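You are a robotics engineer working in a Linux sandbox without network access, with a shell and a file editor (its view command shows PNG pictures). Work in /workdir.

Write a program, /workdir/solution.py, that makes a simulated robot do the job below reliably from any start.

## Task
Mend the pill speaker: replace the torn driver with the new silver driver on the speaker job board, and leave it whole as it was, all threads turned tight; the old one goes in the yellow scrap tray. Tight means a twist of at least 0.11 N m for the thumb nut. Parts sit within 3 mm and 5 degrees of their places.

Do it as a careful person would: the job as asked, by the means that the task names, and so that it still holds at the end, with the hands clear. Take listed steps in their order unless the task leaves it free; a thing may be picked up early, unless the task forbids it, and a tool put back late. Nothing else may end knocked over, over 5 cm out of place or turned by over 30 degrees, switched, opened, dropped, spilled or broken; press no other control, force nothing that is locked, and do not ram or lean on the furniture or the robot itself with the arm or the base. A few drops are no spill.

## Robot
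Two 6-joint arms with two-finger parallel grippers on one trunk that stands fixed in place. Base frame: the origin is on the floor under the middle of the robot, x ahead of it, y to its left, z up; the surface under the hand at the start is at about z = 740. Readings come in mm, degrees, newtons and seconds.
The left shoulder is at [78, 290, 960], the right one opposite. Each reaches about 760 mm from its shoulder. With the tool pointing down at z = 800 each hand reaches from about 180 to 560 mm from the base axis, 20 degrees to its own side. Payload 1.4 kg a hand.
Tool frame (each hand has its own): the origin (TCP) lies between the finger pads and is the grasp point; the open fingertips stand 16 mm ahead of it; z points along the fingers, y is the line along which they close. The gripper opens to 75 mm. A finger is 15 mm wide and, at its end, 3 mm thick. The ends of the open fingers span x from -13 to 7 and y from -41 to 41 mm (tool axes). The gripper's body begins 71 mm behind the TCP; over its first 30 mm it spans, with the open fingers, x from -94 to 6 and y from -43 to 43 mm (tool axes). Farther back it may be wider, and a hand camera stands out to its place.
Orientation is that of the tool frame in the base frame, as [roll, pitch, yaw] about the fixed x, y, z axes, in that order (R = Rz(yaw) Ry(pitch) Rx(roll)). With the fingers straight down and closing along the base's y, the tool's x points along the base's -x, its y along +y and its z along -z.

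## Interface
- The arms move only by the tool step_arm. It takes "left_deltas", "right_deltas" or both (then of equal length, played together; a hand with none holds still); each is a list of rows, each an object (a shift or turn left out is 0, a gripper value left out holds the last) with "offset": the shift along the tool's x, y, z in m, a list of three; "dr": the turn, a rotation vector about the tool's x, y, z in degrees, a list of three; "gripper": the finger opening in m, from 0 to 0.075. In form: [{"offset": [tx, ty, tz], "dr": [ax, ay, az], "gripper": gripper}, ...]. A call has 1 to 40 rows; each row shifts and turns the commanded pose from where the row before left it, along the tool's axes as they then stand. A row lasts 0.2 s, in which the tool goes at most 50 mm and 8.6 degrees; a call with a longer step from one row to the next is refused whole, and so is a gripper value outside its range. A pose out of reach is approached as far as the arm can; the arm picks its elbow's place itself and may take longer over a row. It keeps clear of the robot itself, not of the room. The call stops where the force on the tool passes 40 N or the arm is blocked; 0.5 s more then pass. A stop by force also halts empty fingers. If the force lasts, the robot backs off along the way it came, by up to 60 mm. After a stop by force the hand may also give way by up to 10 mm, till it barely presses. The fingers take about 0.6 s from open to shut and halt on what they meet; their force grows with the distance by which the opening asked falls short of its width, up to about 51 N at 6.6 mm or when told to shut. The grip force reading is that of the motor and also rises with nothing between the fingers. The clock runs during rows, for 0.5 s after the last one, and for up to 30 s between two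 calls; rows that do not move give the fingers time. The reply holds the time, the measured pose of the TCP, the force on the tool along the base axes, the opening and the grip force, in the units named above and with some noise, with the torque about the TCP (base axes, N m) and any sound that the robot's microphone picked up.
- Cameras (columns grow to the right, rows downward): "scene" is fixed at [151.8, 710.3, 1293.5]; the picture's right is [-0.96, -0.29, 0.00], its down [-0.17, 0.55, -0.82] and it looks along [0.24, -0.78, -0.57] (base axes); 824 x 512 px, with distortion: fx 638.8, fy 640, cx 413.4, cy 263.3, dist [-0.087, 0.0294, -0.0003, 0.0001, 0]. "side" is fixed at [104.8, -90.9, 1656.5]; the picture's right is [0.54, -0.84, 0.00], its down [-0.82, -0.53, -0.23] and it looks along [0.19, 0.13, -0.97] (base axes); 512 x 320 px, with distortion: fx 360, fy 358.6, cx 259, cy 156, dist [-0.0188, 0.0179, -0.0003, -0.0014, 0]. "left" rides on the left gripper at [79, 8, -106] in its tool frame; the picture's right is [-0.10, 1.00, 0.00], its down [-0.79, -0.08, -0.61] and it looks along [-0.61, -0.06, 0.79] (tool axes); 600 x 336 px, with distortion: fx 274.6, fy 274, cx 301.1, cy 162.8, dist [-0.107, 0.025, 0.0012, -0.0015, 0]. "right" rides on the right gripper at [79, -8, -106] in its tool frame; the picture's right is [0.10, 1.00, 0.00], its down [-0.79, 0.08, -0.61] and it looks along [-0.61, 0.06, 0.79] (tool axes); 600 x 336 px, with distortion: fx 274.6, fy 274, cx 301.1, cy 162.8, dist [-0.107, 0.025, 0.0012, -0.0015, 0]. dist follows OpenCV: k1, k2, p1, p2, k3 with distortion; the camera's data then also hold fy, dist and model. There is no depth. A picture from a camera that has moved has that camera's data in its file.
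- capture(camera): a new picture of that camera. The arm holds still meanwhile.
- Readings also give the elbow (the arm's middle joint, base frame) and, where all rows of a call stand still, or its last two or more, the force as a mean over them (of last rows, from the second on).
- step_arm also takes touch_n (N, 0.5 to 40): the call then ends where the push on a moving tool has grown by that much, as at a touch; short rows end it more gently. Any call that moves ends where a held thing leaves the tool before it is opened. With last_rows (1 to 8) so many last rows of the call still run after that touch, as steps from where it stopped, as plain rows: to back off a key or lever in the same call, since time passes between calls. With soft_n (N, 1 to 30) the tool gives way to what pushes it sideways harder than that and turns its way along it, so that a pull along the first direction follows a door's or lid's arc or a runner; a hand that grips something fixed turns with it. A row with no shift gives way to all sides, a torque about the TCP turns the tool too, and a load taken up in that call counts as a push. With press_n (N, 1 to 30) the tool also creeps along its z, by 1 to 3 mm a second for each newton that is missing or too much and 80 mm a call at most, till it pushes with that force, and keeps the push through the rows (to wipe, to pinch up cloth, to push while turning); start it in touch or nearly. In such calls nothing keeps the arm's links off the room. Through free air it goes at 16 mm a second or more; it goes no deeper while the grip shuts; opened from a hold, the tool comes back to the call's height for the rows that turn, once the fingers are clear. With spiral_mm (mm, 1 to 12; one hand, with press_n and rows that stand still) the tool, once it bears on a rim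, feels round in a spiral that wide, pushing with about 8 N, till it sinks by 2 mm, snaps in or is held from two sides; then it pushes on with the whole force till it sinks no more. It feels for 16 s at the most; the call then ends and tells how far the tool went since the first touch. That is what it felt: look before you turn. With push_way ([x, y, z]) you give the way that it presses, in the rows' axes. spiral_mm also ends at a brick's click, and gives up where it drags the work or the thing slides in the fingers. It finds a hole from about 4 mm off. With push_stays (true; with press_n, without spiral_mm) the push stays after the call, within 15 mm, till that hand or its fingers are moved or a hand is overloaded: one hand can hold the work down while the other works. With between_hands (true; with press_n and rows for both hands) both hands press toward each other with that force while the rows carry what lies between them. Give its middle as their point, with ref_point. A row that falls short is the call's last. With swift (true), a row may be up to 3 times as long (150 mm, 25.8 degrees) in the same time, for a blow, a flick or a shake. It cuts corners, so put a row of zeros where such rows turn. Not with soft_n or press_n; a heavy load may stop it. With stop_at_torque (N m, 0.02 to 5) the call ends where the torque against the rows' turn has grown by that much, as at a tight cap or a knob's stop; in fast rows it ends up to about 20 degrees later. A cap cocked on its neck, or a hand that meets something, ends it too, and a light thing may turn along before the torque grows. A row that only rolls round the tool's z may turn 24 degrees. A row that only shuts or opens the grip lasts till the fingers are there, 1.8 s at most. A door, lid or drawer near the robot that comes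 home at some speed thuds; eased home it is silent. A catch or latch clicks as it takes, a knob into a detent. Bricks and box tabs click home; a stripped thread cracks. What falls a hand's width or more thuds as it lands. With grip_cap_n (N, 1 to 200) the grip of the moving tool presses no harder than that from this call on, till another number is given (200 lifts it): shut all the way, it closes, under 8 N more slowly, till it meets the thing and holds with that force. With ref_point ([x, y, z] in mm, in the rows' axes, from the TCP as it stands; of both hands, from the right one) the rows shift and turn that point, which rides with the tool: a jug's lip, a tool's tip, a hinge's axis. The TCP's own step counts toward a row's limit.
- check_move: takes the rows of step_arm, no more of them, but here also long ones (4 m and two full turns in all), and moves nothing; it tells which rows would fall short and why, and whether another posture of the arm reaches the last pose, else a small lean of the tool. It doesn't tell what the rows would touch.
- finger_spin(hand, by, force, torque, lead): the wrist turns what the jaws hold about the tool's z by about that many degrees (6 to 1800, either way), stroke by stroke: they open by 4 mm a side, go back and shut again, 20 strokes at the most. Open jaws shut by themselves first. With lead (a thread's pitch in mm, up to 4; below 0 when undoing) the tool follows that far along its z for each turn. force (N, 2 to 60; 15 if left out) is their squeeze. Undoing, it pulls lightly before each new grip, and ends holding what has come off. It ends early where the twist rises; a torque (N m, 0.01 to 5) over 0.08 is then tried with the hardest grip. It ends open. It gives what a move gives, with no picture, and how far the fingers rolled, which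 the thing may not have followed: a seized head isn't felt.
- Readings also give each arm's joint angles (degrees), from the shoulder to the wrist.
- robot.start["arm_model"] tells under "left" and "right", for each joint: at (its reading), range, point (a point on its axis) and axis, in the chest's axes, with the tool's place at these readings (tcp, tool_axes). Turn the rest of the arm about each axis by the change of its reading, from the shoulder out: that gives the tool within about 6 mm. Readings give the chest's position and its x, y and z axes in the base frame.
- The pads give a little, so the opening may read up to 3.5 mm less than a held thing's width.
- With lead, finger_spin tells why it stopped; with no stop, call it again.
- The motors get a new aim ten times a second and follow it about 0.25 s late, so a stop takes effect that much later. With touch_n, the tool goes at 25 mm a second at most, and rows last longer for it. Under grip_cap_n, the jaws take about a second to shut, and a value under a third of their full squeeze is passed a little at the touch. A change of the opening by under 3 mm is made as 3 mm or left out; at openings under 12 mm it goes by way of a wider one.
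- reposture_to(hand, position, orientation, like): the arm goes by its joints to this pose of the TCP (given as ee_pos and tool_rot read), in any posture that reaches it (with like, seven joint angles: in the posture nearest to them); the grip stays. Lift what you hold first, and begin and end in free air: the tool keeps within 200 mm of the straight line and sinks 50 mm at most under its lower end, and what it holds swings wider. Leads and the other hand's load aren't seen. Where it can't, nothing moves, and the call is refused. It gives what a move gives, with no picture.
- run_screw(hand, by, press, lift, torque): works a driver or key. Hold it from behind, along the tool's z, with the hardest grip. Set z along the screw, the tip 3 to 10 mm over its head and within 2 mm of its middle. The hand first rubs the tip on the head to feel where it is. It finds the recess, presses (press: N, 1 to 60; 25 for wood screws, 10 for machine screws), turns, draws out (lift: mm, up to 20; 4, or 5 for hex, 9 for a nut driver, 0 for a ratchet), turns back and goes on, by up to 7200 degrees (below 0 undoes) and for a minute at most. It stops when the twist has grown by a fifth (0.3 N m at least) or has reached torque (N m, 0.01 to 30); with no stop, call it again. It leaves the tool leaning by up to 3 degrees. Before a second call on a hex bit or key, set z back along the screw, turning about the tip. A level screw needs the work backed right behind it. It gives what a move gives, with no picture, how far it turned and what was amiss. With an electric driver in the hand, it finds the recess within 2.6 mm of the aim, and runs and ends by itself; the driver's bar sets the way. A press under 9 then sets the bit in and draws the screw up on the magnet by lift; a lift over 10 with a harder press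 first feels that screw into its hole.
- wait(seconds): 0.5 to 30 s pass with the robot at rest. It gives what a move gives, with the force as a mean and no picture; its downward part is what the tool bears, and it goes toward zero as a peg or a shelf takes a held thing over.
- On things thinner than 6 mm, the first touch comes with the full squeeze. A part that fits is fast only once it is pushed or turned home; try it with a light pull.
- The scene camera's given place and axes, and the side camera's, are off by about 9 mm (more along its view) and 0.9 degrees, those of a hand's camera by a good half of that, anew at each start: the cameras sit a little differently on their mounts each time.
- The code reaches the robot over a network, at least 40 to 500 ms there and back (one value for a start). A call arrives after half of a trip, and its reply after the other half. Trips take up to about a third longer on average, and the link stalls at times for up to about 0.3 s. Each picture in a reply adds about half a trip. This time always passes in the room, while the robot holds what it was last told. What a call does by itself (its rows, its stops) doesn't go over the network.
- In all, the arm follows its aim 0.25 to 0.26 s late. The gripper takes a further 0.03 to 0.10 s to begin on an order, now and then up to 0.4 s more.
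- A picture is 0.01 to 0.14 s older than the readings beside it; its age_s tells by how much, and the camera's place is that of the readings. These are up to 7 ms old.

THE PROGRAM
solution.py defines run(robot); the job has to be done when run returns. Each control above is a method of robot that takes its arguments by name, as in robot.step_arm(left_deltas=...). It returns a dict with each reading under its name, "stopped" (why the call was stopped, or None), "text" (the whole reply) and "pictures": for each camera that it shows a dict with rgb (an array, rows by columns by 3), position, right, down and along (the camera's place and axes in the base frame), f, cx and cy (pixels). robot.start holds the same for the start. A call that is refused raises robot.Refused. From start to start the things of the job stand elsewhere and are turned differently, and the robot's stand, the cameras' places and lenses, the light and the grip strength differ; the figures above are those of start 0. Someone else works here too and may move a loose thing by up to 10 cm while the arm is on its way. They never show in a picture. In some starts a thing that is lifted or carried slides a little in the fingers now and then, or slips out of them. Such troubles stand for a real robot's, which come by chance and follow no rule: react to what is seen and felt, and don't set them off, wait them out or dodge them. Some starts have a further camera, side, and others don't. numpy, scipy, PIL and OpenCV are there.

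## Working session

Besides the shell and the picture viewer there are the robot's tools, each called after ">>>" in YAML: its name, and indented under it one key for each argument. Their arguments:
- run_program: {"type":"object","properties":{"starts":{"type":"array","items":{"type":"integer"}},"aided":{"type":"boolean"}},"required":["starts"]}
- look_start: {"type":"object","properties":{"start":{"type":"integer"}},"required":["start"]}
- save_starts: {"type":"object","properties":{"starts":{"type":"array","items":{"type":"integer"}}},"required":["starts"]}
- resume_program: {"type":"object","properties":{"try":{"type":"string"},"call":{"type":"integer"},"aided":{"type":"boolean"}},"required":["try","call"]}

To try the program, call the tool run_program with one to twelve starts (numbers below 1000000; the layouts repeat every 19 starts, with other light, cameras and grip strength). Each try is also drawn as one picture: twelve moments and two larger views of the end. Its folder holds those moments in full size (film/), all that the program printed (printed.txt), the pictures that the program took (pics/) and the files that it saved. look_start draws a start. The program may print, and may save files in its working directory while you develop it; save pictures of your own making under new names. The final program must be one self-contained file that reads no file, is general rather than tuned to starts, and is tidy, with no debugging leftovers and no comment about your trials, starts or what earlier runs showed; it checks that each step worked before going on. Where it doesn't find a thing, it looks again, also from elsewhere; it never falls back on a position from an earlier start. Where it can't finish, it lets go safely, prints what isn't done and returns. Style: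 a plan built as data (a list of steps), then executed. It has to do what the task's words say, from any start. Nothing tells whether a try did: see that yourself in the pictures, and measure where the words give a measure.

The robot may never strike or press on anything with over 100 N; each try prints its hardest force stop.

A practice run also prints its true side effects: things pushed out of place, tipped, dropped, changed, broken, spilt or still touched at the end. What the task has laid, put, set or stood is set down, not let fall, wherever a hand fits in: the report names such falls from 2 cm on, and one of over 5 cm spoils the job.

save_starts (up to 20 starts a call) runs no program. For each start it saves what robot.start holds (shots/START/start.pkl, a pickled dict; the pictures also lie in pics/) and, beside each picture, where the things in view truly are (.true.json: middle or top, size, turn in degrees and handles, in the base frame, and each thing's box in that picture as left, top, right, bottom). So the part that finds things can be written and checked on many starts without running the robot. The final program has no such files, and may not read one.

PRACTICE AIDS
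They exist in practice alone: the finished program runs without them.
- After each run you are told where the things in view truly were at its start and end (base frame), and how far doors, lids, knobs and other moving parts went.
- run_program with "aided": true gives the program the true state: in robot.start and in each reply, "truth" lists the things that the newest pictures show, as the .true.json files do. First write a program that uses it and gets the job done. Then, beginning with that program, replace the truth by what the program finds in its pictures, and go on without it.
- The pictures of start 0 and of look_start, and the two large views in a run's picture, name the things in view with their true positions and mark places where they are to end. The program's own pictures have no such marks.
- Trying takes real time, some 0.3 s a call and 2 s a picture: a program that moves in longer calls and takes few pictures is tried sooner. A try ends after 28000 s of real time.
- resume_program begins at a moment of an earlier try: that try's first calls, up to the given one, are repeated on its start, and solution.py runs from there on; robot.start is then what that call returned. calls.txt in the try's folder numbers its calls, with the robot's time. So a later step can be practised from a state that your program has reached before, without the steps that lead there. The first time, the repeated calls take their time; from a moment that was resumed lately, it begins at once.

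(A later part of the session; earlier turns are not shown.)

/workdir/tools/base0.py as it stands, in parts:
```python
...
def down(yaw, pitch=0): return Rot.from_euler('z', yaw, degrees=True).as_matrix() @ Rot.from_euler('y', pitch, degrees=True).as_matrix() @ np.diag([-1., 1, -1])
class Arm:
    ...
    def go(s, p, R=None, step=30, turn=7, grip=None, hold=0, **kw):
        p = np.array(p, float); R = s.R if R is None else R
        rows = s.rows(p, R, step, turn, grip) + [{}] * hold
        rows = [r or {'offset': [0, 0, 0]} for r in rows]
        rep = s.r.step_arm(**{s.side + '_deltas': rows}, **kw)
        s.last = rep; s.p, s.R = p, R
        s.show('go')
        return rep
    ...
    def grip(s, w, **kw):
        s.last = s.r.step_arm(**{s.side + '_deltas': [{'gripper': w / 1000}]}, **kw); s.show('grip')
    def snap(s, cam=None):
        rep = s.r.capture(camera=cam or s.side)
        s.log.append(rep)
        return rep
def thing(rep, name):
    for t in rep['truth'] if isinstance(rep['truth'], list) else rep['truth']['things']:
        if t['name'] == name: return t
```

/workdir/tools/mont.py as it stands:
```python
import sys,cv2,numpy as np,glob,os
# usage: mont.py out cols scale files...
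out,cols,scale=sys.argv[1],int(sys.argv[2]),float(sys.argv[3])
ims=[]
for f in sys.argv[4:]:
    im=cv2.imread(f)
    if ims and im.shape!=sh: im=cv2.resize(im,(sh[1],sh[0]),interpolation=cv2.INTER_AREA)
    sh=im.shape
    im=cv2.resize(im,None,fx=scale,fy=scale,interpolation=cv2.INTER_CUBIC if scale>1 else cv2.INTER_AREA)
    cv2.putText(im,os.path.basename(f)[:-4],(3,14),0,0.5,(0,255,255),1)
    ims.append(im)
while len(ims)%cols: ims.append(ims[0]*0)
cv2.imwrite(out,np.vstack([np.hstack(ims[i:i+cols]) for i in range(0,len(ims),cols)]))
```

View /workdir/tmp/a.png

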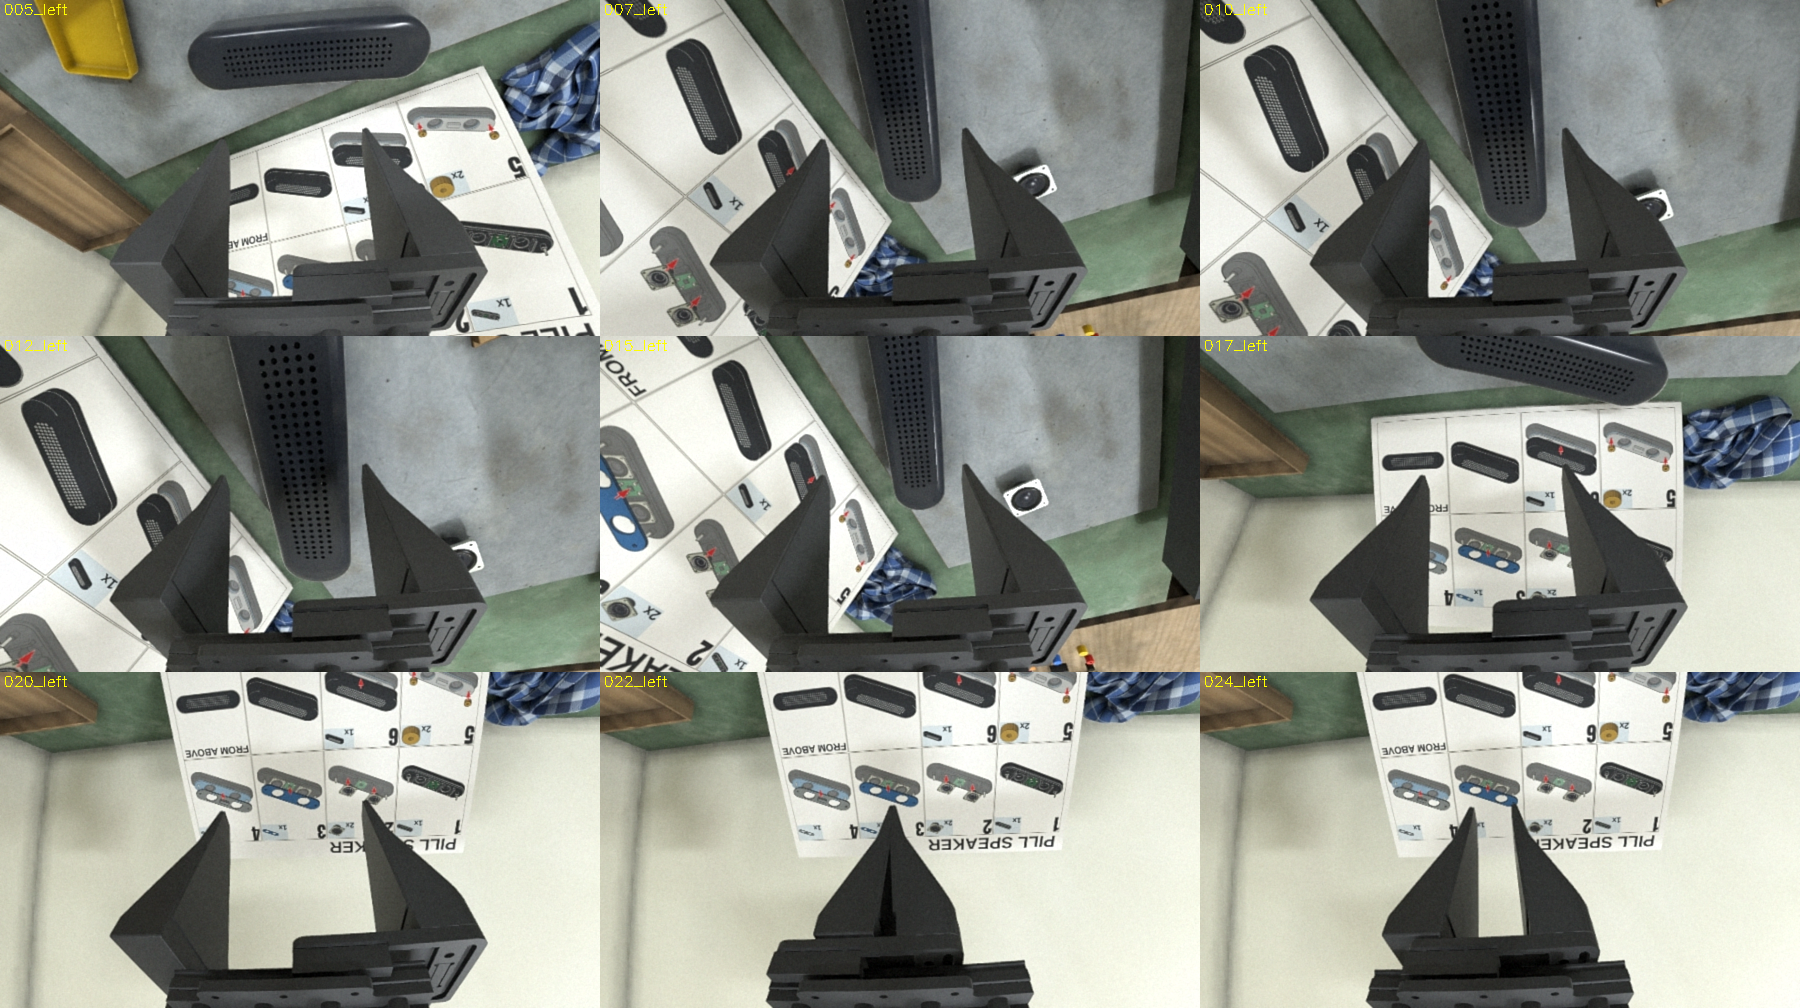

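```bash
cd /workdir; cat tools/base0.py > solution.py; cat >> solution.py <<'E'
def tr(rep):
    for t in rep['truth']:
        if t['name'] not in ('solder reel','wooden caddy','flux tin','speaker leaflet','speaker job board','yellow scrap tray','scrap tray','parts rest','blue cloth'):
            print('   ', t)
def run(robot):
    L = Arm(robot, 'left'); Rr = Arm(robot, 'right')
    Rr.go([250, -300, 973], down(0))
    g = thing(robot.start, 'pill speaker grille')
    c = np.array(g['centre']); yaw = g['yaw'] + 180
    L.go([c[0], c[1], 900], down(yaw))
    L.go([c[0], c[1], 830], step=20)
    L.go([c[0], c[1], 790], step=5, touch_n=8); L.snap(); 
    L.grip(0); L.snap()
    L.go([c[0], c[1], 810], step=3); tr(L.snap()); tr(L.snap('scene'))
    L.go([c[0], c[1], 840], step=3); tr(L.snap()); tr(L.snap('scene'))
    L.go([c[0], c[1], 900], step=10); tr(L.snap()); tr(L.snap('scene'))
    pickle.dump(L.log, open('log.pkl', 'wb'))
E
```

```text
(no output)
```

>>> run_program:
  starts: [0]
  aided: true

```text
start 0: the program ran to its end; ended at 20 s after 16 calls; force stops 0; side effects: pill grille is still touched; picture: runs/003_start0/film.png
truly, at the start (base frame, mm): pill speaker housing middle [405.0, 91.0, 776.0], turned -109.0 degrees; silver driver middle [323.0, 259.0, 762.0], turned -83.0 degrees; pill speaker grille middle [405.0, 91.0, 790.0], turned -109.0 degrees; yellow scrap tray top [291.0, -118.0, 753.0], turned 148.0 degrees; scrap tray middle [291.0, -118.0, 759.0], turned -32.0 degrees; speaker job board middle [315.0, 46.0, 744.0], turned -89.0 degrees; parts rest middle [220.0, 44.0, 756.0], turned -89.0 degrees; solder reel middle [181.0, -340.0, 754.0], turned -85.0 degrees; speaker leaflet middle [612.0, 61.0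, 873.0], turned -90.0 degrees; solder reel middle [181.0, -426.0, 754.0], turned -94.0 degrees; wooden caddy middle [421.0, -430.0, 762.0], turned -90.0 degrees
truly, at the end (base frame, mm): pill speaker housing middle [393.0, 97.0, 849.0], turned -109.0 degrees; silver driver middle [323.0, 259.0, 762.0], turned -83.0 degrees; pill speaker grille middle [394.0, 97.0, 862.0], turned -109.0 degrees; yellow scrap tray top [291.0, -118.0, 753.0], turned 148.0 degrees; speaker job board middle [315.0, 46.0, 744.0], turned -89.0 degrees; parts rest middle [220.0, 44.0, 756.0], turned -89.0 degrees; speaker leaflet middle [612.0, 61.0, 873.0], turned -90.0 degrees; solder reel middle [181.0, -340.0, 754.0], turned -85.0 degrees; scrap tray middle [291.0, -118.0, 759.0], turned -32.0 degrees; flux tin middle [181.0, -510.0, 755.0], turned -90.0 degrees; wooden caddy middle [421.0, -430.0, 762.0], turned -90.0 degrees; blue cloth middle [597.0, 384.0, 762.0], its own corners [[616.0, 322.0, 741.0], [536.0, 291.0, 758.0], [568.0, 447.0, 741.0], [738.0, 339.0, 760.0]], 19% lying open
 91.0, 777.0], 'size': [230.0, 58.0, 55.0], 'yaw': -109.0, 'tilt': 0, 'foot_top_z': [749.0, 804.0]}
    {'name': 'silver driver', 'centre': [323.0, 259.0, 762.0], 'size': [46.0, 46.0, 25.0], 'yaw': -83.0, 'tilt': 0, 'foot_top_z': [749.0, 774.0]}
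    {'name': 'pill speaker grille', 'centre': [405.0, 91.0, 790.0], 'size': [230.0, 58.0, 38.0], 'yaw': -109.0, 'tilt': 0, 'foot_top_z': [771.0, 809.0]}
go t 16.8 cmd [405.  91. 840.] err [-14.7   6.7 -27. ] rot [ 2.   3.6 -0.2] F [0.0, -1.3, -9.0] M [-0.07, 0.01, 0.01] w 58.5 50.9 stop None []
    {'name': 'pill speaker housing', 'centre': [388.0, 100.0, 789.0], 'size': [230.0, 58.0, 55.0], 'yaw': -109.0, 'tilt': 5, 'foot_top_z': [758.0, 819.0]}
    {'name': 'silver driver', 'centre': [323.0, 259.0, 762.0], 'size': [46.0, 46.0, 25.0], 'yaw': -83.0, 'tilt': 0, 'foot_top_z': [749.0, 774.0]}
    {'name': 'pill speaker grille', 'centre': [389.0, 99.0, 802.0], 'size': [230.0, 58.0, 38.0], 'yaw': -109.0, 'tilt': 5, 'foot_top_z': [780.0, 825.0]}
    {'name': 'pill speaker housing', 'centre': [388.0, 100.0, 789.0], 'size': [230.0, 58.0, 55.0], 'yaw': -109.0, 'tilt': 5, 'foot_top_z': [758.0, 820.0]}
    {'name': 'silver driver', 'centre': [323.0, 259.0, 762.0], 'size': [46.0, 46.0, 25.0], 'yaw': -83.0, 'tilt': 0, 'foot_top_z': [749.0, 774.0]}
    {'name': 'pill speaker grille', 'centre': [389.0, 99.0, 802.0], 'size': [230.0, 58.0, 38.0], 'yaw': -109.0, 'tilt': 5, 'foot_top_z': [780.0, 825.0]}
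go t 19.5 cmd [405.  91. 900.] err [ -8.4   3.8 -27.2] rot [ 1.9  3.3 -0.2] F [0.4, -0.6, -8.3] M [-0.1, -0.01, -0.06] w 58.5 50.7 stop None []
    {'name': 'pill speaker housing', 'centre': [393.0, 97.0, 849.0], 'size': [230.0, 58.0, 55.0], 'yaw': -109.0, 'tilt': 4, 'foot_top_z': [818.0, 879.0]}
    {'name': 'silver driver', 'centre': [323.0, 259.0, 762.0], 'size': [46.0, 46.0, 25.0], 'yaw': -83.0, 'tilt': 0, 'foot_top_z': [749.0, 774.0]}
    {'name': 'pill speaker grille', 'centre': [394.0, 97.0, 862.0], 'size': [230.0, 58.0, 38.0], 'yaw': -109.0, 'tilt': 4, 'foot_top_z': [840.0, 884.0]}
    {'name': 'pill speaker housing', 'centre': [393.0, 97.0, 849.0], 'size': [230.0, 58.0, 55.0], 'yaw': -109.0, 'tilt': 4, 'foot_top_z': [818.0, 879.0]}
    {'name': 'silver driver', 'centre': [323.0, 259.0, 762.0], 'size': [46.0, 46.0, 25.0], 'yaw': -83.0, 'tilt': 0, 'foot_top_z': [749.0, 774.0]}
    {'name': 'pill speaker grille', 'centre': [394.0, 97.0, 862.0], 'size': [230.0, 58.0, 38.0], 'yaw': -109.0, 'tilt': 4, 'foot_top_z': [840.0, 884.0]}
```

```bash
cd /workdir; grep -E "^(go|grip)" runs/003_start0/printed.txt; ls runs/003_start0/pics/*.png;  python3 tools/mont.py tmp/a.png 2 1 runs/003_start0/pics/0*_scene.png
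```

```text
go t 2.1 cmd [ 250. -300.  973.] err [ 4.8  2.5 -1.3] rot [-0.3 -0.3 -1.3] F [3.1, 1.0, 1.8] M [0.01, -0.09, -0.07] w 75.0 0.1 stop None []
go t 5.0 cmd [405.  91. 900.] err [-0.4 -0.6 10. ] rot [ 0.  -0.9 -2.3] F [-0.7, -0.3, 2.4] M [0.07, 0.02, -0.04] w 75.0 0.0 stop None []
go t 6.6 cmd [405.  91. 830.] err [ 0.5 -0.6 10.2] rot [ 0.3 -0.2 -0.7] F [-0.7, -0.3, 1.9] M [0.0, 0.03, -0.05] w 75.0 0.1 stop None []
go t 8.9 cmd [405.  91. 790.] err [ 2.6 -2.   9.3] rot [ 0.  -0.9 -0.7] F [0.8, -0.7, 2.7] M [0.05, 0.06, -0.06] w 75.0 0.1 stop None []
grip t 11.0 cmd [405.  91. 790.] err [-0.3 -1.   9. ] rot [ 0.2 -0.2 -0.7] F [-2.3, 0.2, 3.8] M [0.1, -0.03, -0.05] w 58.5 51.4 stop None []
go t 13.4 cmd [405.  91. 810.] err [ -1.2  -0.5 -10.9] rot [ 0.2  0.  -0.7] F [-1.3, 0.1, -4.5] M [-0.08, -0.06, -0.11] w 58.5 50.9 stop None []
go t 16.8 cmd [405.  91. 840.] err [-14.7   6.7 -27. ] rot [ 2.   3.6 -0.2] F [0.0, -1.3, -9.0] M [-0.07, 0.01, 0.01] w 58.5 50.9 stop None []
go t 19.5 cmd [405.  91. 900.] err [ -8.4   3.8 -27.2] rot [ 1.9  3.3 -0.2] F [0.4, -0.6, -8.3] M [-0.1, -0.01, -0.06] w 58.5 50.7 stop None []
runs/003_start0/pics/000_left.png
runs/003_start0/pics/000_right.png
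runs/003_start0/pics/000_scene.png
runs/003_start0/pics/000_side.png
runs/003_start0/pics/006_left.png
runs/003_start0/pics/009_left.png
runs/003_start0/pics/011_left.png
runs/003_start0/pics/012_scene.png
runs/003_start0/pics/014_left.png
runs/003_start0/pics/015_scene.png
runs/003_start0/pics/017_left.png
runs/003_start0/pics/018_scene.png
```

View /workdir/tmp/a.png

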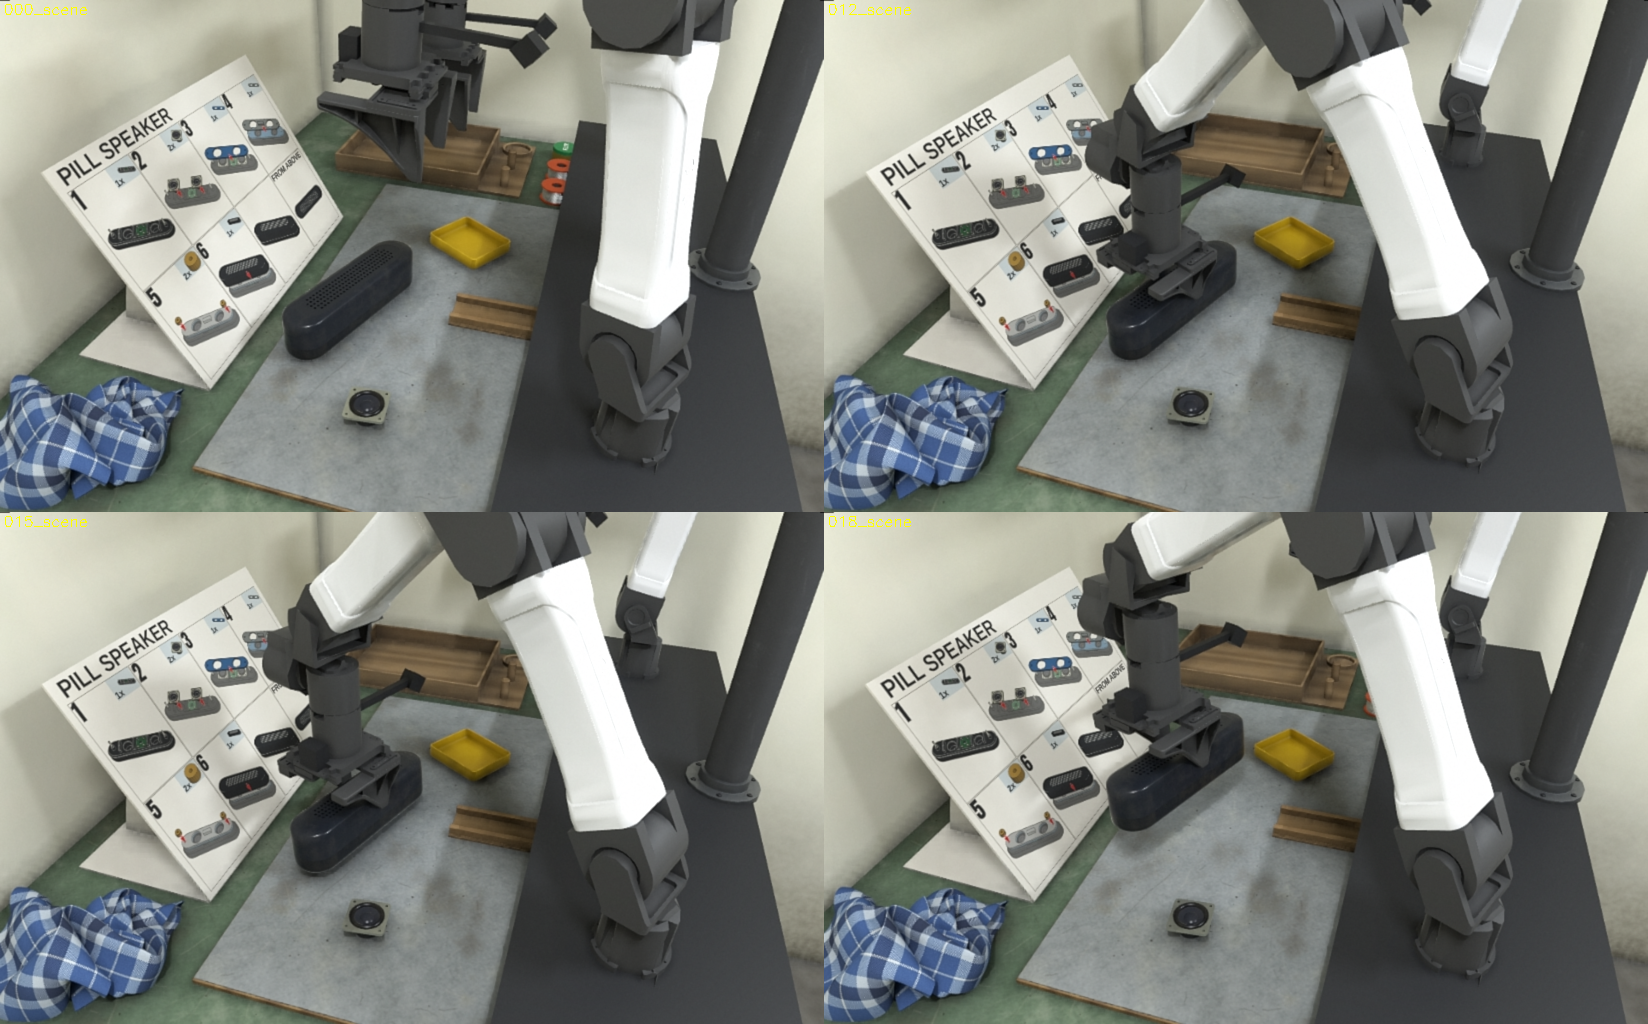

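```bash
cd /workdir; df -h /workdir | tail -1; cat tools/base0.py > solution.py; cat >> solution.py <<'E'
def run(robot):
    import time
    L = Arm(robot, 'left')
    rng = np.random.default_rng(0)
    log = []
    def go(p, R, **kw):
        rep = L.go(p, R, **kw)
        log.append((L.p.copy(), L.R.copy(), {k: v for k, v in rep.items() if k.startswith('left') or k == 'time'}))
    c = np.array([380, 200, 860.])
    go(c, down(-90)); go(c, down(-90)); go(c, down(-90), hold=4)
    for k in range(10):
        go(c + rng.normal(0, 20, 3), Rot.from_rotvec(rng.normal(0, 4, 3), degrees=True).as_matrix() @ down(-90), step=15, hold=2)
    go(c, down(-90))
    for ax in range(3):
        for d in [3, 6, 9, 12, 15, 18, 21, 24, 20, 16, 12, 8, 4, 0, -4, -8, -12, 0]:
            go(c + np.eye(3)[ax] * d, down(-90))
    c = np.array([260, 250, 860.])
    for k in range(8):
        go(c + rng.normal(0, 20, 3), Rot.from_rotvec(rng.normal(0, 4, 3), degrees=True).as_matrix() @ down(0), step=15, hold=2)
    pickle.dump((robot.start['arm_model'], robot.start['chest position'], robot.start['chest axes'], log), open('log.pkl', 'wb'))
E
```

```text
/dev/vda        252G  1.5G   80G   2% /
```

>>> run_program:
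  starts: [0,1]

```text
start 0: the program ran to its end; ended at 94 s after 76 calls; force stops 0; side effects: none; picture: runs/004_start0/film.png
truly, at the start (base frame, mm): pill speaker housing middle [405.0, 91.0, 776.0], turned -109.0 degrees; silver driver middle [323.0, 259.0, 762.0], turned -83.0 degrees; pill speaker grille middle [405.0, 91.0, 790.0], turned -109.0 degrees; yellow scrap tray top [291.0, -118.0, 753.0], turned 148.0 degrees; scrap tray middle [291.0, -118.0, 759.0], turned -32.0 degrees; speaker job board middle [315.0, 46.0, 744.0], turned -89.0 degrees; parts rest middle [220.0, 44.0, 756.0], turned -89.0 degrees; solder reel middle [181.0, -340.0, 754.0], turned -85.0 degrees; speaker leaflet middle [612.0, 61.0, 873.0], turned -90.0 degrees; solder reel middle [181.0, -426.0, 754.0], turned -94.0 degrees; wooden caddy middle [421.0, -430.0, 762.0], turned -90.0 degrees
truly, at the end (base frame, mm): pill speaker housing middle [405.0, 91.0, 776.0], turned -109.0 degrees; silver driver middle [323.0, 259.0, 762.0], turned -83.0 degrees; pill speaker grille middle [405.0, 91.0, 790.0], turned -109.0 degrees; yellow scrap tray top [291.0, -118.0, 753.0], turned 148.0 degrees; parts rest middle [220.0, 44.0, 756.0], turned -89.0 degrees; scrap tray middle [291.0, -118.0, 759.0], turned -32.0 degrees; speaker job board middle [315.0, 46.0, 744.0], turned -89.0 degrees; solder reel middle [181.0, -340.0, 754.0], turned -85.0 degrees; speaker leaflet middle [612.0, 61.0, 873.0], turned -90.0 degrees; blue cloth middle [597.0, 384.0, 762.0], its own corners [[616.0, 322.0, 741.0], [536.0, 291.0, 758.0], [568.0, 447.0, 741.0], [738.0, 339.0, 760.0]], 19% lying open; solder reel middle [181.0, -426.0, 754.0], turned -94.0 degrees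; wooden caddy middle [421.0, -430.0, 762.0], turned -90.0 degrees
e []
go t 67.8 cmd [380. 200. 880.] err [-4.8  1.4 -7.2] rot [1.2 1.5 0.4] F [1.0, -0.8, -1.0] M [0.09, -0.01, 0.02] w 75.0 0.1 stop None []
go t 68.7 cmd [380. 200. 876.] err [-3.4  0.9 -3.7] rot [1.1 1.2 0.4] F [1.6, -2.1, -0.6] M [0.04, 0.02, 0.02] w 75.0 0.0 stop None []
go t 69.6 cmd [380. 200. 872.] err [ 0.1 -0.5  0.2] rot [0.7 0.4 0.4] F [1.5, -1.2, 1.3] M [0.05, 0.03, 0.03] w 75.0 0.1 stop None []
go t 70.6 cmd [380. 200. 868.] err [ 0.2 -0.7  2.5] rot [0.6 0.2 0.4] F [2.9, -2.2, 1.0] M [0.07, 0.01, 0.04] w 75.0 0.1 stop None []
go t 71.5 cmd [380. 200. 864.] err [ 0.9 -1.2  3.9] rot [ 0.5 -0.2  0.4] F [1.4, -2.1, 2.1] M [0.06, 0.01, 0.04] w 75.0 0.0 stop None []
go t 72.4 cmd [380. 200. 860.] err [ 1.5 -1.3  5.7] rot [ 0.3 -0.5  0.4] F [0.4, -0.7, 1.5] M [0.08, 0.03, 0.06] w 75.0 0.1 stop None []
go t 73.4 cmd [380. 200. 856.] err [ 1.3 -1.1  7.1] rot [ 0.2 -0.7  0.4] F [0.9, -0.4, 1.8] M [0.04, 0.03, 0.06] w 75.0 0.1 stop None []
go t 74.4 cmd [380. 200. 852.] err [ 1.9 -1.6  8.5] rot [ 0.1 -0.9  0.4] F [-0.1, -0.5, 2.7] M [0.06, 0.05, 0.05] w 75.0 0.1 stop None []
go t 75.3 cmd [380. 200. 848.] err [ 2.  -1.6  7.4] rot [ 0.2 -0.8  0.4] F [-0.7, -1.0, 1.9] M [0.04, -0.01, 0.1] w 75.0 0.1 stop None []
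go t 76.3 cmd [380. 200. 860.] err [-0.9 -0.1 -4.4] rot [ 0.5 -0.1  0.4] F [-2.3, 1.0, -1.8] M [0.02, -0.08, 0.05] w 75.0 0.1 stop None []
go t 80.0 cmd [251.3 226.6 894.8] err [ 4.   0.2 -2. ] rot [ 0.4 -0.3 -1. ] F [3.1, -1.6, 0.6] M [0.07, -0.1, -0.05] w 75.0 0.1 stop None []
go t 82.1 cmd [291.7 276.4 872.7] err [-7.6  0.1 -0.3] rot [0.7 1.  0.3] F [-3.6, -0.9, -1.1] M [0.08, 0.06, 0.08] w 75.0 0.0 stop None []
go t 84.1 cmd [280.1 237.6 896.4] err [-1.5  0.2 -5.6] rot [-0.5  0.6 -0.3] F [1.7, 1.1, -2.6] M [-0.08, -0.04, -0.07] w 75.0 0.1 stop None []
go t 86.3 cmd [261.  290.  863.8] err [-1.5 -5.2  0.1] rot [-0.6  1.2  0.3] F [3.8, -1.8, 0.1] M [-0.02, 0.07, 0.05] w 75.0 0.1 stop None []
go t 88.1 cmd [234.4 262.6 871.6] err [ 5.1 -2.8 -0.1] rot [-1.  -0.4 -0.6] F [3.7, 1.0, -0.1] M [-0.05, -0.05, -0.04] w 75.0 0.1 stop None []
go t 89.8 cmd [254.3 281.5 851.3] err [-6.7 -1.6 -0.6] rot [0.7 0.7 0.3] F [-4.1, -1.5, 0.2] M [0.06, 0.05, 0.08] w 75.0 0.1 stop None []
go t 91.8 cmd [263.2 238.3 833.2] err [-6.2  3.5 -1.2] rot [ 0.8  0.6 -0.2] F [-4.2, 1.5, 0.8] M [0.08, 0.02, -0.04] w 75.0 0.1 stop None []
go t 93.7 cmd [256.7 228.5 877.5] err [-5.2 -0.3 -7.2] rot [-0.4  1.2 -0.2] F [-0.3, 1.4, -3.0] M [-0.04, -0.02, -0.06] w 75.0 0.0 stop None []

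start 1: the program ran to its end; ended at 91 s after 76 calls; force stops 0; side effects: none; picture: runs/004_start1/film.png
truly, at the start (base frame, mm): pill speaker housing middle [526.0, 89.0, 776.0], turned -63.0 degrees; silver driver middle [494.0, 327.0, 762.0], turned -148.0 degrees; pill speaker grille middle [526.0, 89.0, 790.0], turned -63.0 degrees; yellow scrap tray top [521.0, -138.0, 753.0], turned 90.0 degrees; parts rest middle [368.0, 98.0, 756.0], turned -90.0 degrees; solder reel middle [331.0, -290.0, 754.0], turned -85.0 degrees; speaker job board middle [463.0, 98.0, 744.0], turned -90.0 degrees; scrap tray middle [521.0, -138.0, 759.0], turned -90.0 degrees; solder reel middle [331.0, -376.0, 754.0], turned -94.0 degrees; flux tin middle [331.0, -460.0, 755.0], turned -90.0 degrees; wooden caddy middle [571.0, -380.0, 762.0], turned -90.0 degrees
truly, at the end (base frame, mm): pill speaker housing middle [526.0, 89.0, 776.0], turned -63.0 degrees; silver driver middle [494.0, 327.0, 762.0], turned -148.0 degrees; pill speaker grille middle [526.0, 89.0, 790.0], turned -63.0 degrees; yellow scrap tray top [521.0, -138.0, 753.0], turned 90.0 degrees; parts rest middle [368.0, 98.0, 756.0], turned -90.0 degrees; speaker job board middle [463.0, 98.0, 744.0], turned -90.0 degrees; solder reel middle [331.0, -290.0, 754.0], turned -85.0 degrees; scrap tray middle [521.0, -138.0, 759.0], turned -90.0 degrees; solder reel middle [331.0, -376.0, 754.0], turned -94.0 degrees; flux tin middle [331.0, -460.0, 755.0], turned -90.0 degrees; wooden caddy middle [571.0, -380.0, 762.0], turned -90.0 degrees
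e []
go t 65.9 cmd [380. 200. 880.] err [-4.2  1.6 -7. ] rot [1.  1.3 0.2] F [0.4, -0.7, -1.8] M [0.06, 0.01, 0.04] w 75.0 0.0 stop None []
go t 66.8 cmd [380. 200. 876.] err [-3.8  1.4 -3.2] rot [0.9 1.2 0.2] F [0.1, -1.5, -1.3] M [0.02, 0.07, 0.01] w 75.0 0.0 stop None []
go t 67.7 cmd [380. 200. 872.] err [-0.7 -0.2  0.2] rot [0.5 0.5 0.3] F [3.3, -3.0, 0.6] M [0.08, 0.02, 0.05] w 75.0 0.0 stop None []
go t 68.6 cmd [380. 200. 868.] err [ 0.8 -1.   2.4] rot [0.3 0.  0.2] F [2.2, -1.9, 0.2] M [0.07, 0.03, 0.03] w 75.0 0.2 stop None []
go t 69.5 cmd [380. 200. 864.] err [ 1.  -1.5  4. ] rot [ 0.2 -0.2  0.2] F [2.2, -1.8, 1.0] M [0.07, 0.03, 0.04] w 75.0 0.1 stop None []
go t 70.5 cmd [380. 200. 860.] err [ 2.5 -1.9  6.7] rot [ 0.  -0.7  0.2] F [0.1, -0.4, 1.0] M [0.06, 0.03, 0.02] w 75.0 0.0 stop None []
go t 71.4 cmd [380. 200. 856.] err [ 1.9 -1.5  7.1] rot [ 0.  -0.8  0.2] F [-0.3, -0.3, 2.1] M [0.06, 0.01, 0.0] w 75.0 0.1 stop None []
go t 72.3 cmd [380. 200. 852.] err [ 2.7 -1.8  7.8] rot [-0.1 -1.   0.2] F [0.1, -0.6, 2.6] M [0.05, 0.02, 0.02] w 75.0 0.1 stop None []
go t 73.2 cmd [380. 200. 848.] err [ 2.3 -1.6  7.9] rot [-0.1 -1.   0.3] F [-0.6, 0.7, 2.8] M [0.05, 0.05, 0.01] w 75.0 0.0 stop None []
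go t 74.1 cmd [380. 200. 860.] err [-1.2  0.3 -2.8] rot [ 0.3 -0.1  0.3] F [-1.4, -0.1, -2.4] M [-0.01, -0.07, 0.01] w 75.0 0.2 stop None []
go t 77.8 cmd [251.3 226.6 894.8] err [ 3.5 -0.4 -2.7] rot [ 0.5 -0.2 -0.9] F [2.9, -1.9, -0.6] M [0.05, -0.01, -0.01] w 75.0 0.1 stop None []
go t 80.0 cmd [291.7 276.4 872.7] err [-6.   1.4 -0.1] rot [0.9 0.5 0.1] F [-4.5, -0.4, 0.1] M [0.08, 0.03, -0.01] w 75.0 0.2 stop None []
go t 81.9 cmd [280.1 237.6 896.4] err [ 3.9 -1.  -2. ] rot [-0.8 -0.3 -0.1] F [4.3, 0.3, -0.6] M [-0.02, -0.04, -0.03] w 75.0 0.1 stop None []
go t 84.0 cmd [261.  290.  863.8] err [ 0.3 -3.8 -0.4] rot [-0.6  0.6  0.2] F [3.6, 0.0, 0.5] M [-0.05, 0.04, 0.04] w 75.0 0.2 stop None []
go t 85.7 cmd [234.4 262.6 871.6] err [ 3.9 -1.3 -1.5] rot [-0.6  0.  -0.5] F [3.1, -0.3, 0.6] M [-0.07, -0.02, -0.07] w 75.0 0.0 stop None []
go t 87.4 cmd [254.3 281.5 851.3] err [-5.7  0.1 -0.6] rot [0.5 0.3 0.1] F [-3.1, -0.4, -0.2] M [0.09, 0.03, 0.02] w 75.0 0.1 stop None []
go t 89.3 cmd [263.2 238.3 833.2] err [-5.1  3.2 -0.4] rot [ 0.6  0.3 -0.3] F [-4.5, 1.9, 0.4] M [0.04, 0.04, -0.04] w 75.0 0.0 stop None []
go t 91.3 cmd [256.7 228.5 877.5] err [-3.7  0.7 -6.1] rot [-0.4  1.2 -0.2] F [0.9, -0.5, -2.4] M [-0.1, -0.01, -0.06] w 75.0 0.0 stop None []
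```

```bash
cd /workdir; ls runs
```

```text
002_start0
003_start0
004_start0
004_start1
```

```bash
cd /workdir; cat > tools/kin0.py <<'E'
import numpy as np, pickle,sys
from scipy.spatial.transform import Rotation as Rot
np.set_printoptions(precision=2, suppress=True, linewidth=200)
J=[0,1,3,4,5,6]
class Kin:
    def __init__(s,m,chest,axes):
        A=np.array(axes).T
        s.at=np.array(m['at'])[J]; s.pt=np.array(m['point'])[J]@A.T+chest; s.ax=np.array(m['axis'])[J]@A.T
        s.ax/=np.linalg.norm(s.ax,axis=1)[:,None]
        s.tcp=A@np.array(m['tcp'])+chest; s.R0=Rot.from_matrix(A@np.array(m['tool_axes']).T).as_matrix()
    def fk(s,q):
        R=np.eye(3);t=np.zeros(3);ax=[];pt=[]
        for i in range(6):
            ax.append(R@s.ax[i]);pt.append(R@s.pt[i]+t)
            Ri=Rot.from_rotvec(s.ax[i]*np.radians(q[i]-s.at[i])).as_matrix()
            t=R@(s.pt[i]-Ri@s.pt[i])+t; R=R@Ri
        p=R@s.tcp+t
        Jm=np.array([np.r_[np.cross(a,p-o),a] for a,o in zip(ax,pt)]).T
        return p,R@s.R0,Jm
    def ik(s,p,R,q):
        q=np.array(q,float)
        for _ in range(20):
            pp,RR,Jm=s.fk(q)
            e=np.r_[p-pp,Rot.from_matrix(R@RR.T).as_rotvec()]
            q+=np.degrees(np.linalg.solve(Jm,e))
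            if abs(e).max()<1e-5:break
        return q
if __name__=='__main__':
    m,ch,axs,log=pickle.load(open(sys.argv[1],'rb'))
    K=Kin(m['left'],np.array(ch),axs)
    prev=None
    for p,R,rep in log:
        q=np.array(rep['left_joint angles'])[J]
        mp=np.array(rep['left_ee_pos']);mR=Rot.from_euler('xyz',rep['left_tool_rot'],degrees=True).as_matrix()
        qm=K.ik(mp,mR,q);qc=K.ik(p,R,q)
        print(np.round(p), 'fkerr',np.round(np.linalg.norm(K.fk(q)[0]-mp),1),'lag',qc-qm,'dq',None if prev is None else qm-prev)
        prev=qm
E
python3 tools/kin0.py runs/004_start0/log.pkl
```

```text
[380. 200. 860.] fkerr 0.5 lag [-0.42  0.59  0.79 -1.24 -0.4  -2.32] dq None
[380. 200. 860.] fkerr 0.5 lag [-0.4   0.58  0.76 -0.75 -0.39 -0.8 ] dq [-0.02  0.01  0.03 -0.49 -0.02 -1.52]
[380. 200. 860.] fkerr 0.1 lag [-0.39  0.6   0.71 -0.71 -0.39 -0.79] dq [-0.01 -0.02  0.05 -0.03 -0.   -0.01]
[383. 197. 873.] fkerr 0.5 lag [ 0.05 -0.94 -0.15  0.06  0.51  0.39] dq [ 0.31 -0.11  0.14 -0.16  0.41  1.01]
[406. 219. 846.] fkerr 0.4 lag [-0.27  1.22  0.35 -0.58 -0.76 -0.86] dq [-6.64  0.59  1.42 -6.22 -4.07 -6.84]
[333. 196. 835.] fkerr 0.2 lag [ 0.45 -1.12  0.41 -0.46  0.92  0.76] dq [ 8.95 -6.84 15.87 -6.2   0.73  6.53]
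[388. 221. 857.] fkerr 0.6 lag [-0.53  0.96 -0.97  0.71  0.77 -0.67] dq [ -3.38   6.58 -14.68   9.3    7.84  -0.31]
[398. 202. 845.] fkerr 0.4 lag [-0.52  0.85 -0.98 -0.38 -0.79 -0.75] dq [-1.83  1.35 -0.58 -2.44 -7.25 -2.19]
[360. 196. 857.] fkerr 0.6 lag [ 0.11 -1.58  0.7   0.48  0.85  0.42] dq [ 4.82 -0.55  0.73  4.55  2.61  4.77]
[367. 197. 876.] fkerr 0.4 lag [ 0.28 -1.37 -0.3   0.55  0.83  0.66] dq [ 1.7  -2.32  0.26 -0.12  6.24  6.17]
[407. 216. 865.] fkerr 0.7 lag [-0.31  1.19 -1.14  0.77 -0.62 -0.68] dq [ -9.81   9.45 -15.68  10.34  -9.65  -7.34]
[416. 226. 867.] fkerr 0.5 lag [-0.28 -1.47  0.99 -1.04 -0.56 -0.75] dq [-2.32 -3.02  5.21 -6.25 -1.3  -7.25]
[354. 208. 869.] fkerr 0.3 lag [ 0.39 -1.37  0.49 -0.28  0.9   0.76] dq [ 10.49 -11.92  18.03  -8.03   7.72   4.21]
[380. 200. 860.] fkerr 0.3 lag [-0.29  0.64 -0.71  1.68 -1.28  0.03] dq [-2.39  6.72 -9.31  2.84 -2.4   0.41]
[383. 200. 860.] fkerr 0.3 lag [-0.45  0.85 -0.82  0.57 -0.6  -0.14] dq [-0.05  0.34 -0.67  1.35 -0.67 -0.03]
[386. 200. 860.] fkerr 0.4 lag [-0.41  0.73 -0.83  0.61 -0.56 -0.31] dq [-0.23  0.66 -0.78  0.21 -0.04 -0.03]
[389. 200. 860.] fkerr 0.3 lag [-0.47  0.86 -0.88  0.53 -0.56 -0.47] dq [-0.13  0.41 -0.75  0.33 -0.   -0.03]
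[392. 200. 860.] fkerr 0.5 lag [-0.53  0.94 -0.89  0.47 -0.56 -0.73] dq [-0.13  0.47 -0.79  0.32  0.    0.07]
[395. 200. 860.] fkerr 0.5 lag [-0.56  0.88 -0.77  0.5  -0.6  -0.86] dq [-0.16  0.61 -0.94  0.24  0.04 -0.06]
[398. 200. 860.] fkerr 0.5 lag [-0.49  0.82 -0.76  0.32 -0.61 -0.89] dq [-0.25  0.61 -0.83  0.44  0.01 -0.15]
[401. 200. 860.] fkerr 0.2 lag [-0.5   0.92 -1.06  0.53 -0.61 -0.9 ] dq [-0.17  0.46 -0.53  0.07 -0.   -0.17]
[404. 200. 860.] fkerr 0.4 lag [-0.39  0.97 -0.76  0.4  -0.59 -0.78] dq [-0.3   0.51 -1.14  0.41 -0.01 -0.3 ]
[400. 200. 860.] fkerr 0.4 lag [-0.13  0.26  0.32 -0.05 -0.55 -0.42] dq [-0.02 -0.03  0.04  0.08 -0.04 -0.12]
[396. 200. 860.] fkerr 0.5 lag [-0.09 -0.46  1.   -0.33 -0.53 -0.29] dq [ 0.21 -0.02  0.42 -0.08 -0.03  0.11]
[392. 200. 860.] fkerr 0.2 lag [ 0.06 -1.16  0.91 -0.65 -0.59 -0.04] dq [ 0.09 -0.03  1.18 -0.04  0.06  0.  ]
[388. 200. 860.] fkerr 0.4 lag [ 0.32 -1.8   0.91 -0.79 -0.58  0.2 ] dq [ 0.   -0.1   1.07 -0.21 -0.    0.01]
[384. 200. 860.] fkerr 0.3 lag [ 0.38 -1.4   0.55 -0.69 -0.53  0.56] dq [ 0.2  -1.12  1.42 -0.43 -0.05 -0.1 ]
[380. 200. 860.] fkerr 0.7 lag [ 0.27 -1.69  0.86 -0.62 -0.56  0.46] dq [ 0.37 -0.43  0.73 -0.39  0.03  0.37]
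[376. 200. 860.] fkerr 0.3 lag [ 0.36 -1.51  0.74 -0.68 -0.56  0.54] dq [ 0.19 -0.91  1.16 -0.25 -0.    0.19]
[372. 200. 860.] fkerr 0.2 lag [ 0.2  -1.59  0.86 -0.73 -0.55  0.38] dq [ 0.44 -0.63  0.9  -0.26 -0.01  0.44]
[368. 200. 860.] fkerr 0.6 lag [ 0.31 -1.51  0.8  -0.75 -0.54  0.49] dq [ 0.17 -0.8   1.07 -0.27 -0.    0.17]
[380. 200. 860.] fkerr 0.2 lag [-0.29  0.62 -1.2   0.11 -0.55 -0.39] dq [-0.23  0.03 -1.07  0.05  0.01  0.05]
[380. 203. 860.] fkerr 0.3 lag [-0.54  0.31 -0.71 -0.08 -0.55 -0.85] dq [-0.19  0.06 -0.14  0.08 -0.    0.01]
[380. 206. 860.] fkerr 0.3 lag [-0.5   0.02 -0.29 -0.2  -0.56 -1.01] dq [-0.49  0.05 -0.08  0.02  0.   -0.29]
[380. 209. 860.] fkerr 0.3 lag [-0.49 -0.11 -0.14 -0.13 -0.6  -0.89] dq [-0.47 -0.1   0.17 -0.17  0.04 -0.57]
[380. 212. 860.] fkerr 0.3 lag [-0.55 -0.38  0.23 -0.22 -0.6  -0.96] dq [-0.39  0.04 -0.04 -0.01  0.   -0.39]
[380. 215. 860.] fkerr 0.6 lag [-0.49 -0.64  0.6  -0.41 -0.57 -0.89] dq [-0.52  0.04 -0.05  0.1  -0.04 -0.52]
[380. 218. 860.] fkerr 0.3 lag [-0.51 -0.89  0.98 -0.54 -0.57 -0.92] dq [-0.44  0.03 -0.07  0.03  0.   -0.44]
[380. 221. 860.] fkerr 0.3 lag [-0.5  -1.08  0.89 -0.58 -0.56 -0.91] dq [-0.48 -0.03  0.39 -0.05 -0.02 -0.47]
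[380. 224. 860.] fkerr 0.5 lag [-0.55 -1.26  0.85 -0.57 -0.58 -0.96] dq [-0.42 -0.03  0.34 -0.09  0.03 -0.41]
[380. 220. 860.] fkerr 0.5 lag [-0.1  -0.96  0.41 -0.43 -0.58 -0.31] dq [ 0.17 -0.01  0.04 -0.03  0.   -0.03]
[380. 216. 860.] fkerr 0.4 lag [ 0.23 -0.64 -0.02 -0.32 -0.58  0.32] dq [ 0.29 -0.03  0.02  0.01  0.   -0.01]
[380. 212. 860.] fkerr 0.5 lag [ 0.23 -0.36 -0.38 -0.25 -0.57  0.52] dq [ 0.62  0.01 -0.06  0.06 -0.01  0.42]
[380. 208. 860.] fkerr 0.7 lag [ 0.19 -0.04 -0.8  -0.15 -0.56  0.48] dq [ 0.65 -0.01 -0.01  0.03 -0.01  0.65]
[380. 204. 860.] fkerr 0.4 lag [ 0.16  0.31 -0.9  -0.05 -0.49  0.45] dq [ 0.63 -0.03 -0.35  0.03 -0.08  0.63]
[380. 200. 860.] fkerr 0.3 lag [ 0.23  0.63 -0.99  0.12 -0.55  0.43] dq [ 0.53  0.   -0.37 -0.03  0.06  0.62]
[380. 196. 860.] fkerr 0.3 lag [ 0.21  0.94 -0.96  0.22 -0.53  0.41] dq [ 0.61  0.01 -0.5   0.05 -0.02  0.61]
[380. 192. 860.] fkerr 0.3 lag [ 0.24  0.78 -0.67  0.3  -0.53  0.44] dq [ 0.56  0.5  -0.78  0.06 -0.    0.55]
[380. 188. 860.] fkerr 0.3 lag [ 0.24  0.83 -0.81  0.4  -0.53  0.45] dq [ 0.58  0.3  -0.35  0.06  0.    0.58]
[380. 200. 860.] fkerr 0.4 lag [-0.43 -0.28  0.62  0.08 -0.53 -0.93] dq [-1.09  0.1   0.03 -0.13 -0.   -0.39]
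[380. 200. 863.] fkerr 0.3 lag [-0.37 -0.5   0.18  0.64 -0.48 -0.77] dq [-0.06 -0.05  0.08  0.07 -0.04 -0.16]
[380. 200. 866.] fkerr 0.4 lag [-0.33 -0.77 -0.13  0.55 -0.5  -0.73] dq [-0.04  0.01 -0.06  0.72  0.02 -0.04]
[380. 200. 869.] fkerr 0.4 lag [-0.35 -0.97 -0.57  0.53 -0.52 -0.66] dq [ 0.02 -0.05  0.06  0.66  0.02 -0.07]
[380. 200. 872.] fkerr 0.3 lag [-0.34 -1.27 -0.81  0.53 -0.49 -0.66] dq [-0.    0.06 -0.16  0.64 -0.03  0.01]
[380. 200. 875.] fkerr 0.4 lag [-0.31 -1.49 -0.82  0.53 -0.5  -0.64] dq [-0.03 -0.02 -0.39  0.63  0.01 -0.02]
[380. 200. 878.] fkerr 0.6 lag [-0.3  -1.56 -0.77  0.56 -0.5  -0.72] dq [-0.01 -0.15 -0.45  0.6  -0.    0.09]
[380. 200. 881.] fkerr 0.5 lag [-0.29 -1.63 -0.7   0.55 -0.5  -0.71] dq [-0.01 -0.16 -0.48  0.64  0.   -0.01]
[380. 200. 884.] fkerr 0.1 lag [-0.3  -1.61 -0.78  0.61 -0.5  -0.62] dq [ 0.01 -0.24 -0.34  0.58  0.   -0.09]
[380. 200. 880.] fkerr 0.5 lag [-0.31 -1.27 -0.21 -0.38 -0.46 -0.73] dq [ 0.01 -0.04 -0.01  0.14 -0.05  0.11]
[380. 200. 876.] fkerr 0.4 lag [-0.31 -1.03  0.33 -0.85 -0.49 -0.73] dq [-0.    0.06  0.   -0.38  0.04 -0.01]
[380. 200. 872.] fkerr 0.2 lag [-0.27 -0.7   0.91 -0.86 -0.47 -0.67] dq [-0.04 -0.02 -0.04 -0.83 -0.02 -0.05]
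[380. 200. 868.] fkerr 0.7 lag [-0.29 -0.35  0.99 -1.08 -0.46 -0.69] dq [ 0.02 -0.02  0.43 -0.63 -0.01  0.02]
[380. 200. 864.] fkerr 0.4 lag [-0.35 -0.05  0.93 -0.92 -0.54 -0.75] dq [ 0.06  0.04  0.57 -1.01  0.08  0.06]
[380. 200. 860.] fkerr 0.2 lag [-0.3   0.31  0.9  -0.89 -0.48 -0.7 ] dq [-0.05 -0.01  0.52 -0.87 -0.05 -0.05]
[380. 200. 856.] fkerr 0.1 lag [-0.28  0.7   0.72 -0.87 -0.48 -0.68] dq [-0.02 -0.02  0.66 -0.86 -0.01 -0.02]
[380. 200. 852.] fkerr 0.6 lag [-0.31  0.89  0.82 -0.93 -0.47 -0.71] dq [ 0.03  0.19  0.36 -0.77 -0.01  0.03]
[380. 200. 848.] fkerr 0.3 lag [-0.33  0.67  0.84 -0.87 -0.52 -0.72] dq [ 0.02  0.6   0.43 -0.9   0.05  0.02]
[380. 200. 860.] fkerr 0.1 lag [-0.29 -0.44 -0.57  0.88 -0.5  -0.69] dq [-0.04 -0.01  0.02  0.75 -0.02 -0.03]
[251. 227. 895.] fkerr 0.2 lag [-0.17 -0.87  0.44  0.59 -0.47  0.77] dq [ -8.35 -23.32  19.39   4.39  -2.29  79.25]
[292. 276. 873.] fkerr 0.5 lag [-0.32  0.67 -0.95 -0.64 -0.66 -0.61] dq [-16.66   6.18  -0.96  -4.75  -6.36 -11.64]
[280. 238. 896.] fkerr 0.2 lag [ 0.31 -0.73 -0.77  0.9   0.61  0.56] dq [10.03 -5.5   0.48  0.91  2.91 10.66]
[261. 290. 864.] fkerr 0.4 lag [-0.73 -0.81  0.62 -0.88  0.66 -1.06] dq [ -7.42  -0.22   7.02  -4.12   2.02 -15.07]
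[234. 263. 872.] fkerr 0.3 lag [ 0.13 -0.65  0.62  0.69  0.86  0.68] dq [10.58 -6.81  3.93  1.15  8.16 20.72]
[254. 281. 851.] fkerr 0.7 lag [-0.81  0.6  -0.92 -0.39 -0.6  -1.11] dq [-10.27   7.84  -1.06  -3.14  -7.34 -12.  ]
[263. 238. 833.] fkerr 0.2 lag [ 0.07  0.54 -1.04 -0.21 -0.7   0.24] dq [ 7.04  5.94 -0.97 -4.94 -2.79  6.37]
[257. 229. 877.] fkerr 0.3 lag [ 0.06 -0.8  -1.26  0.93  0.65  0.24] dq [ 3.78 -9.77 -0.86  6.14  0.3   2.5 ]
```

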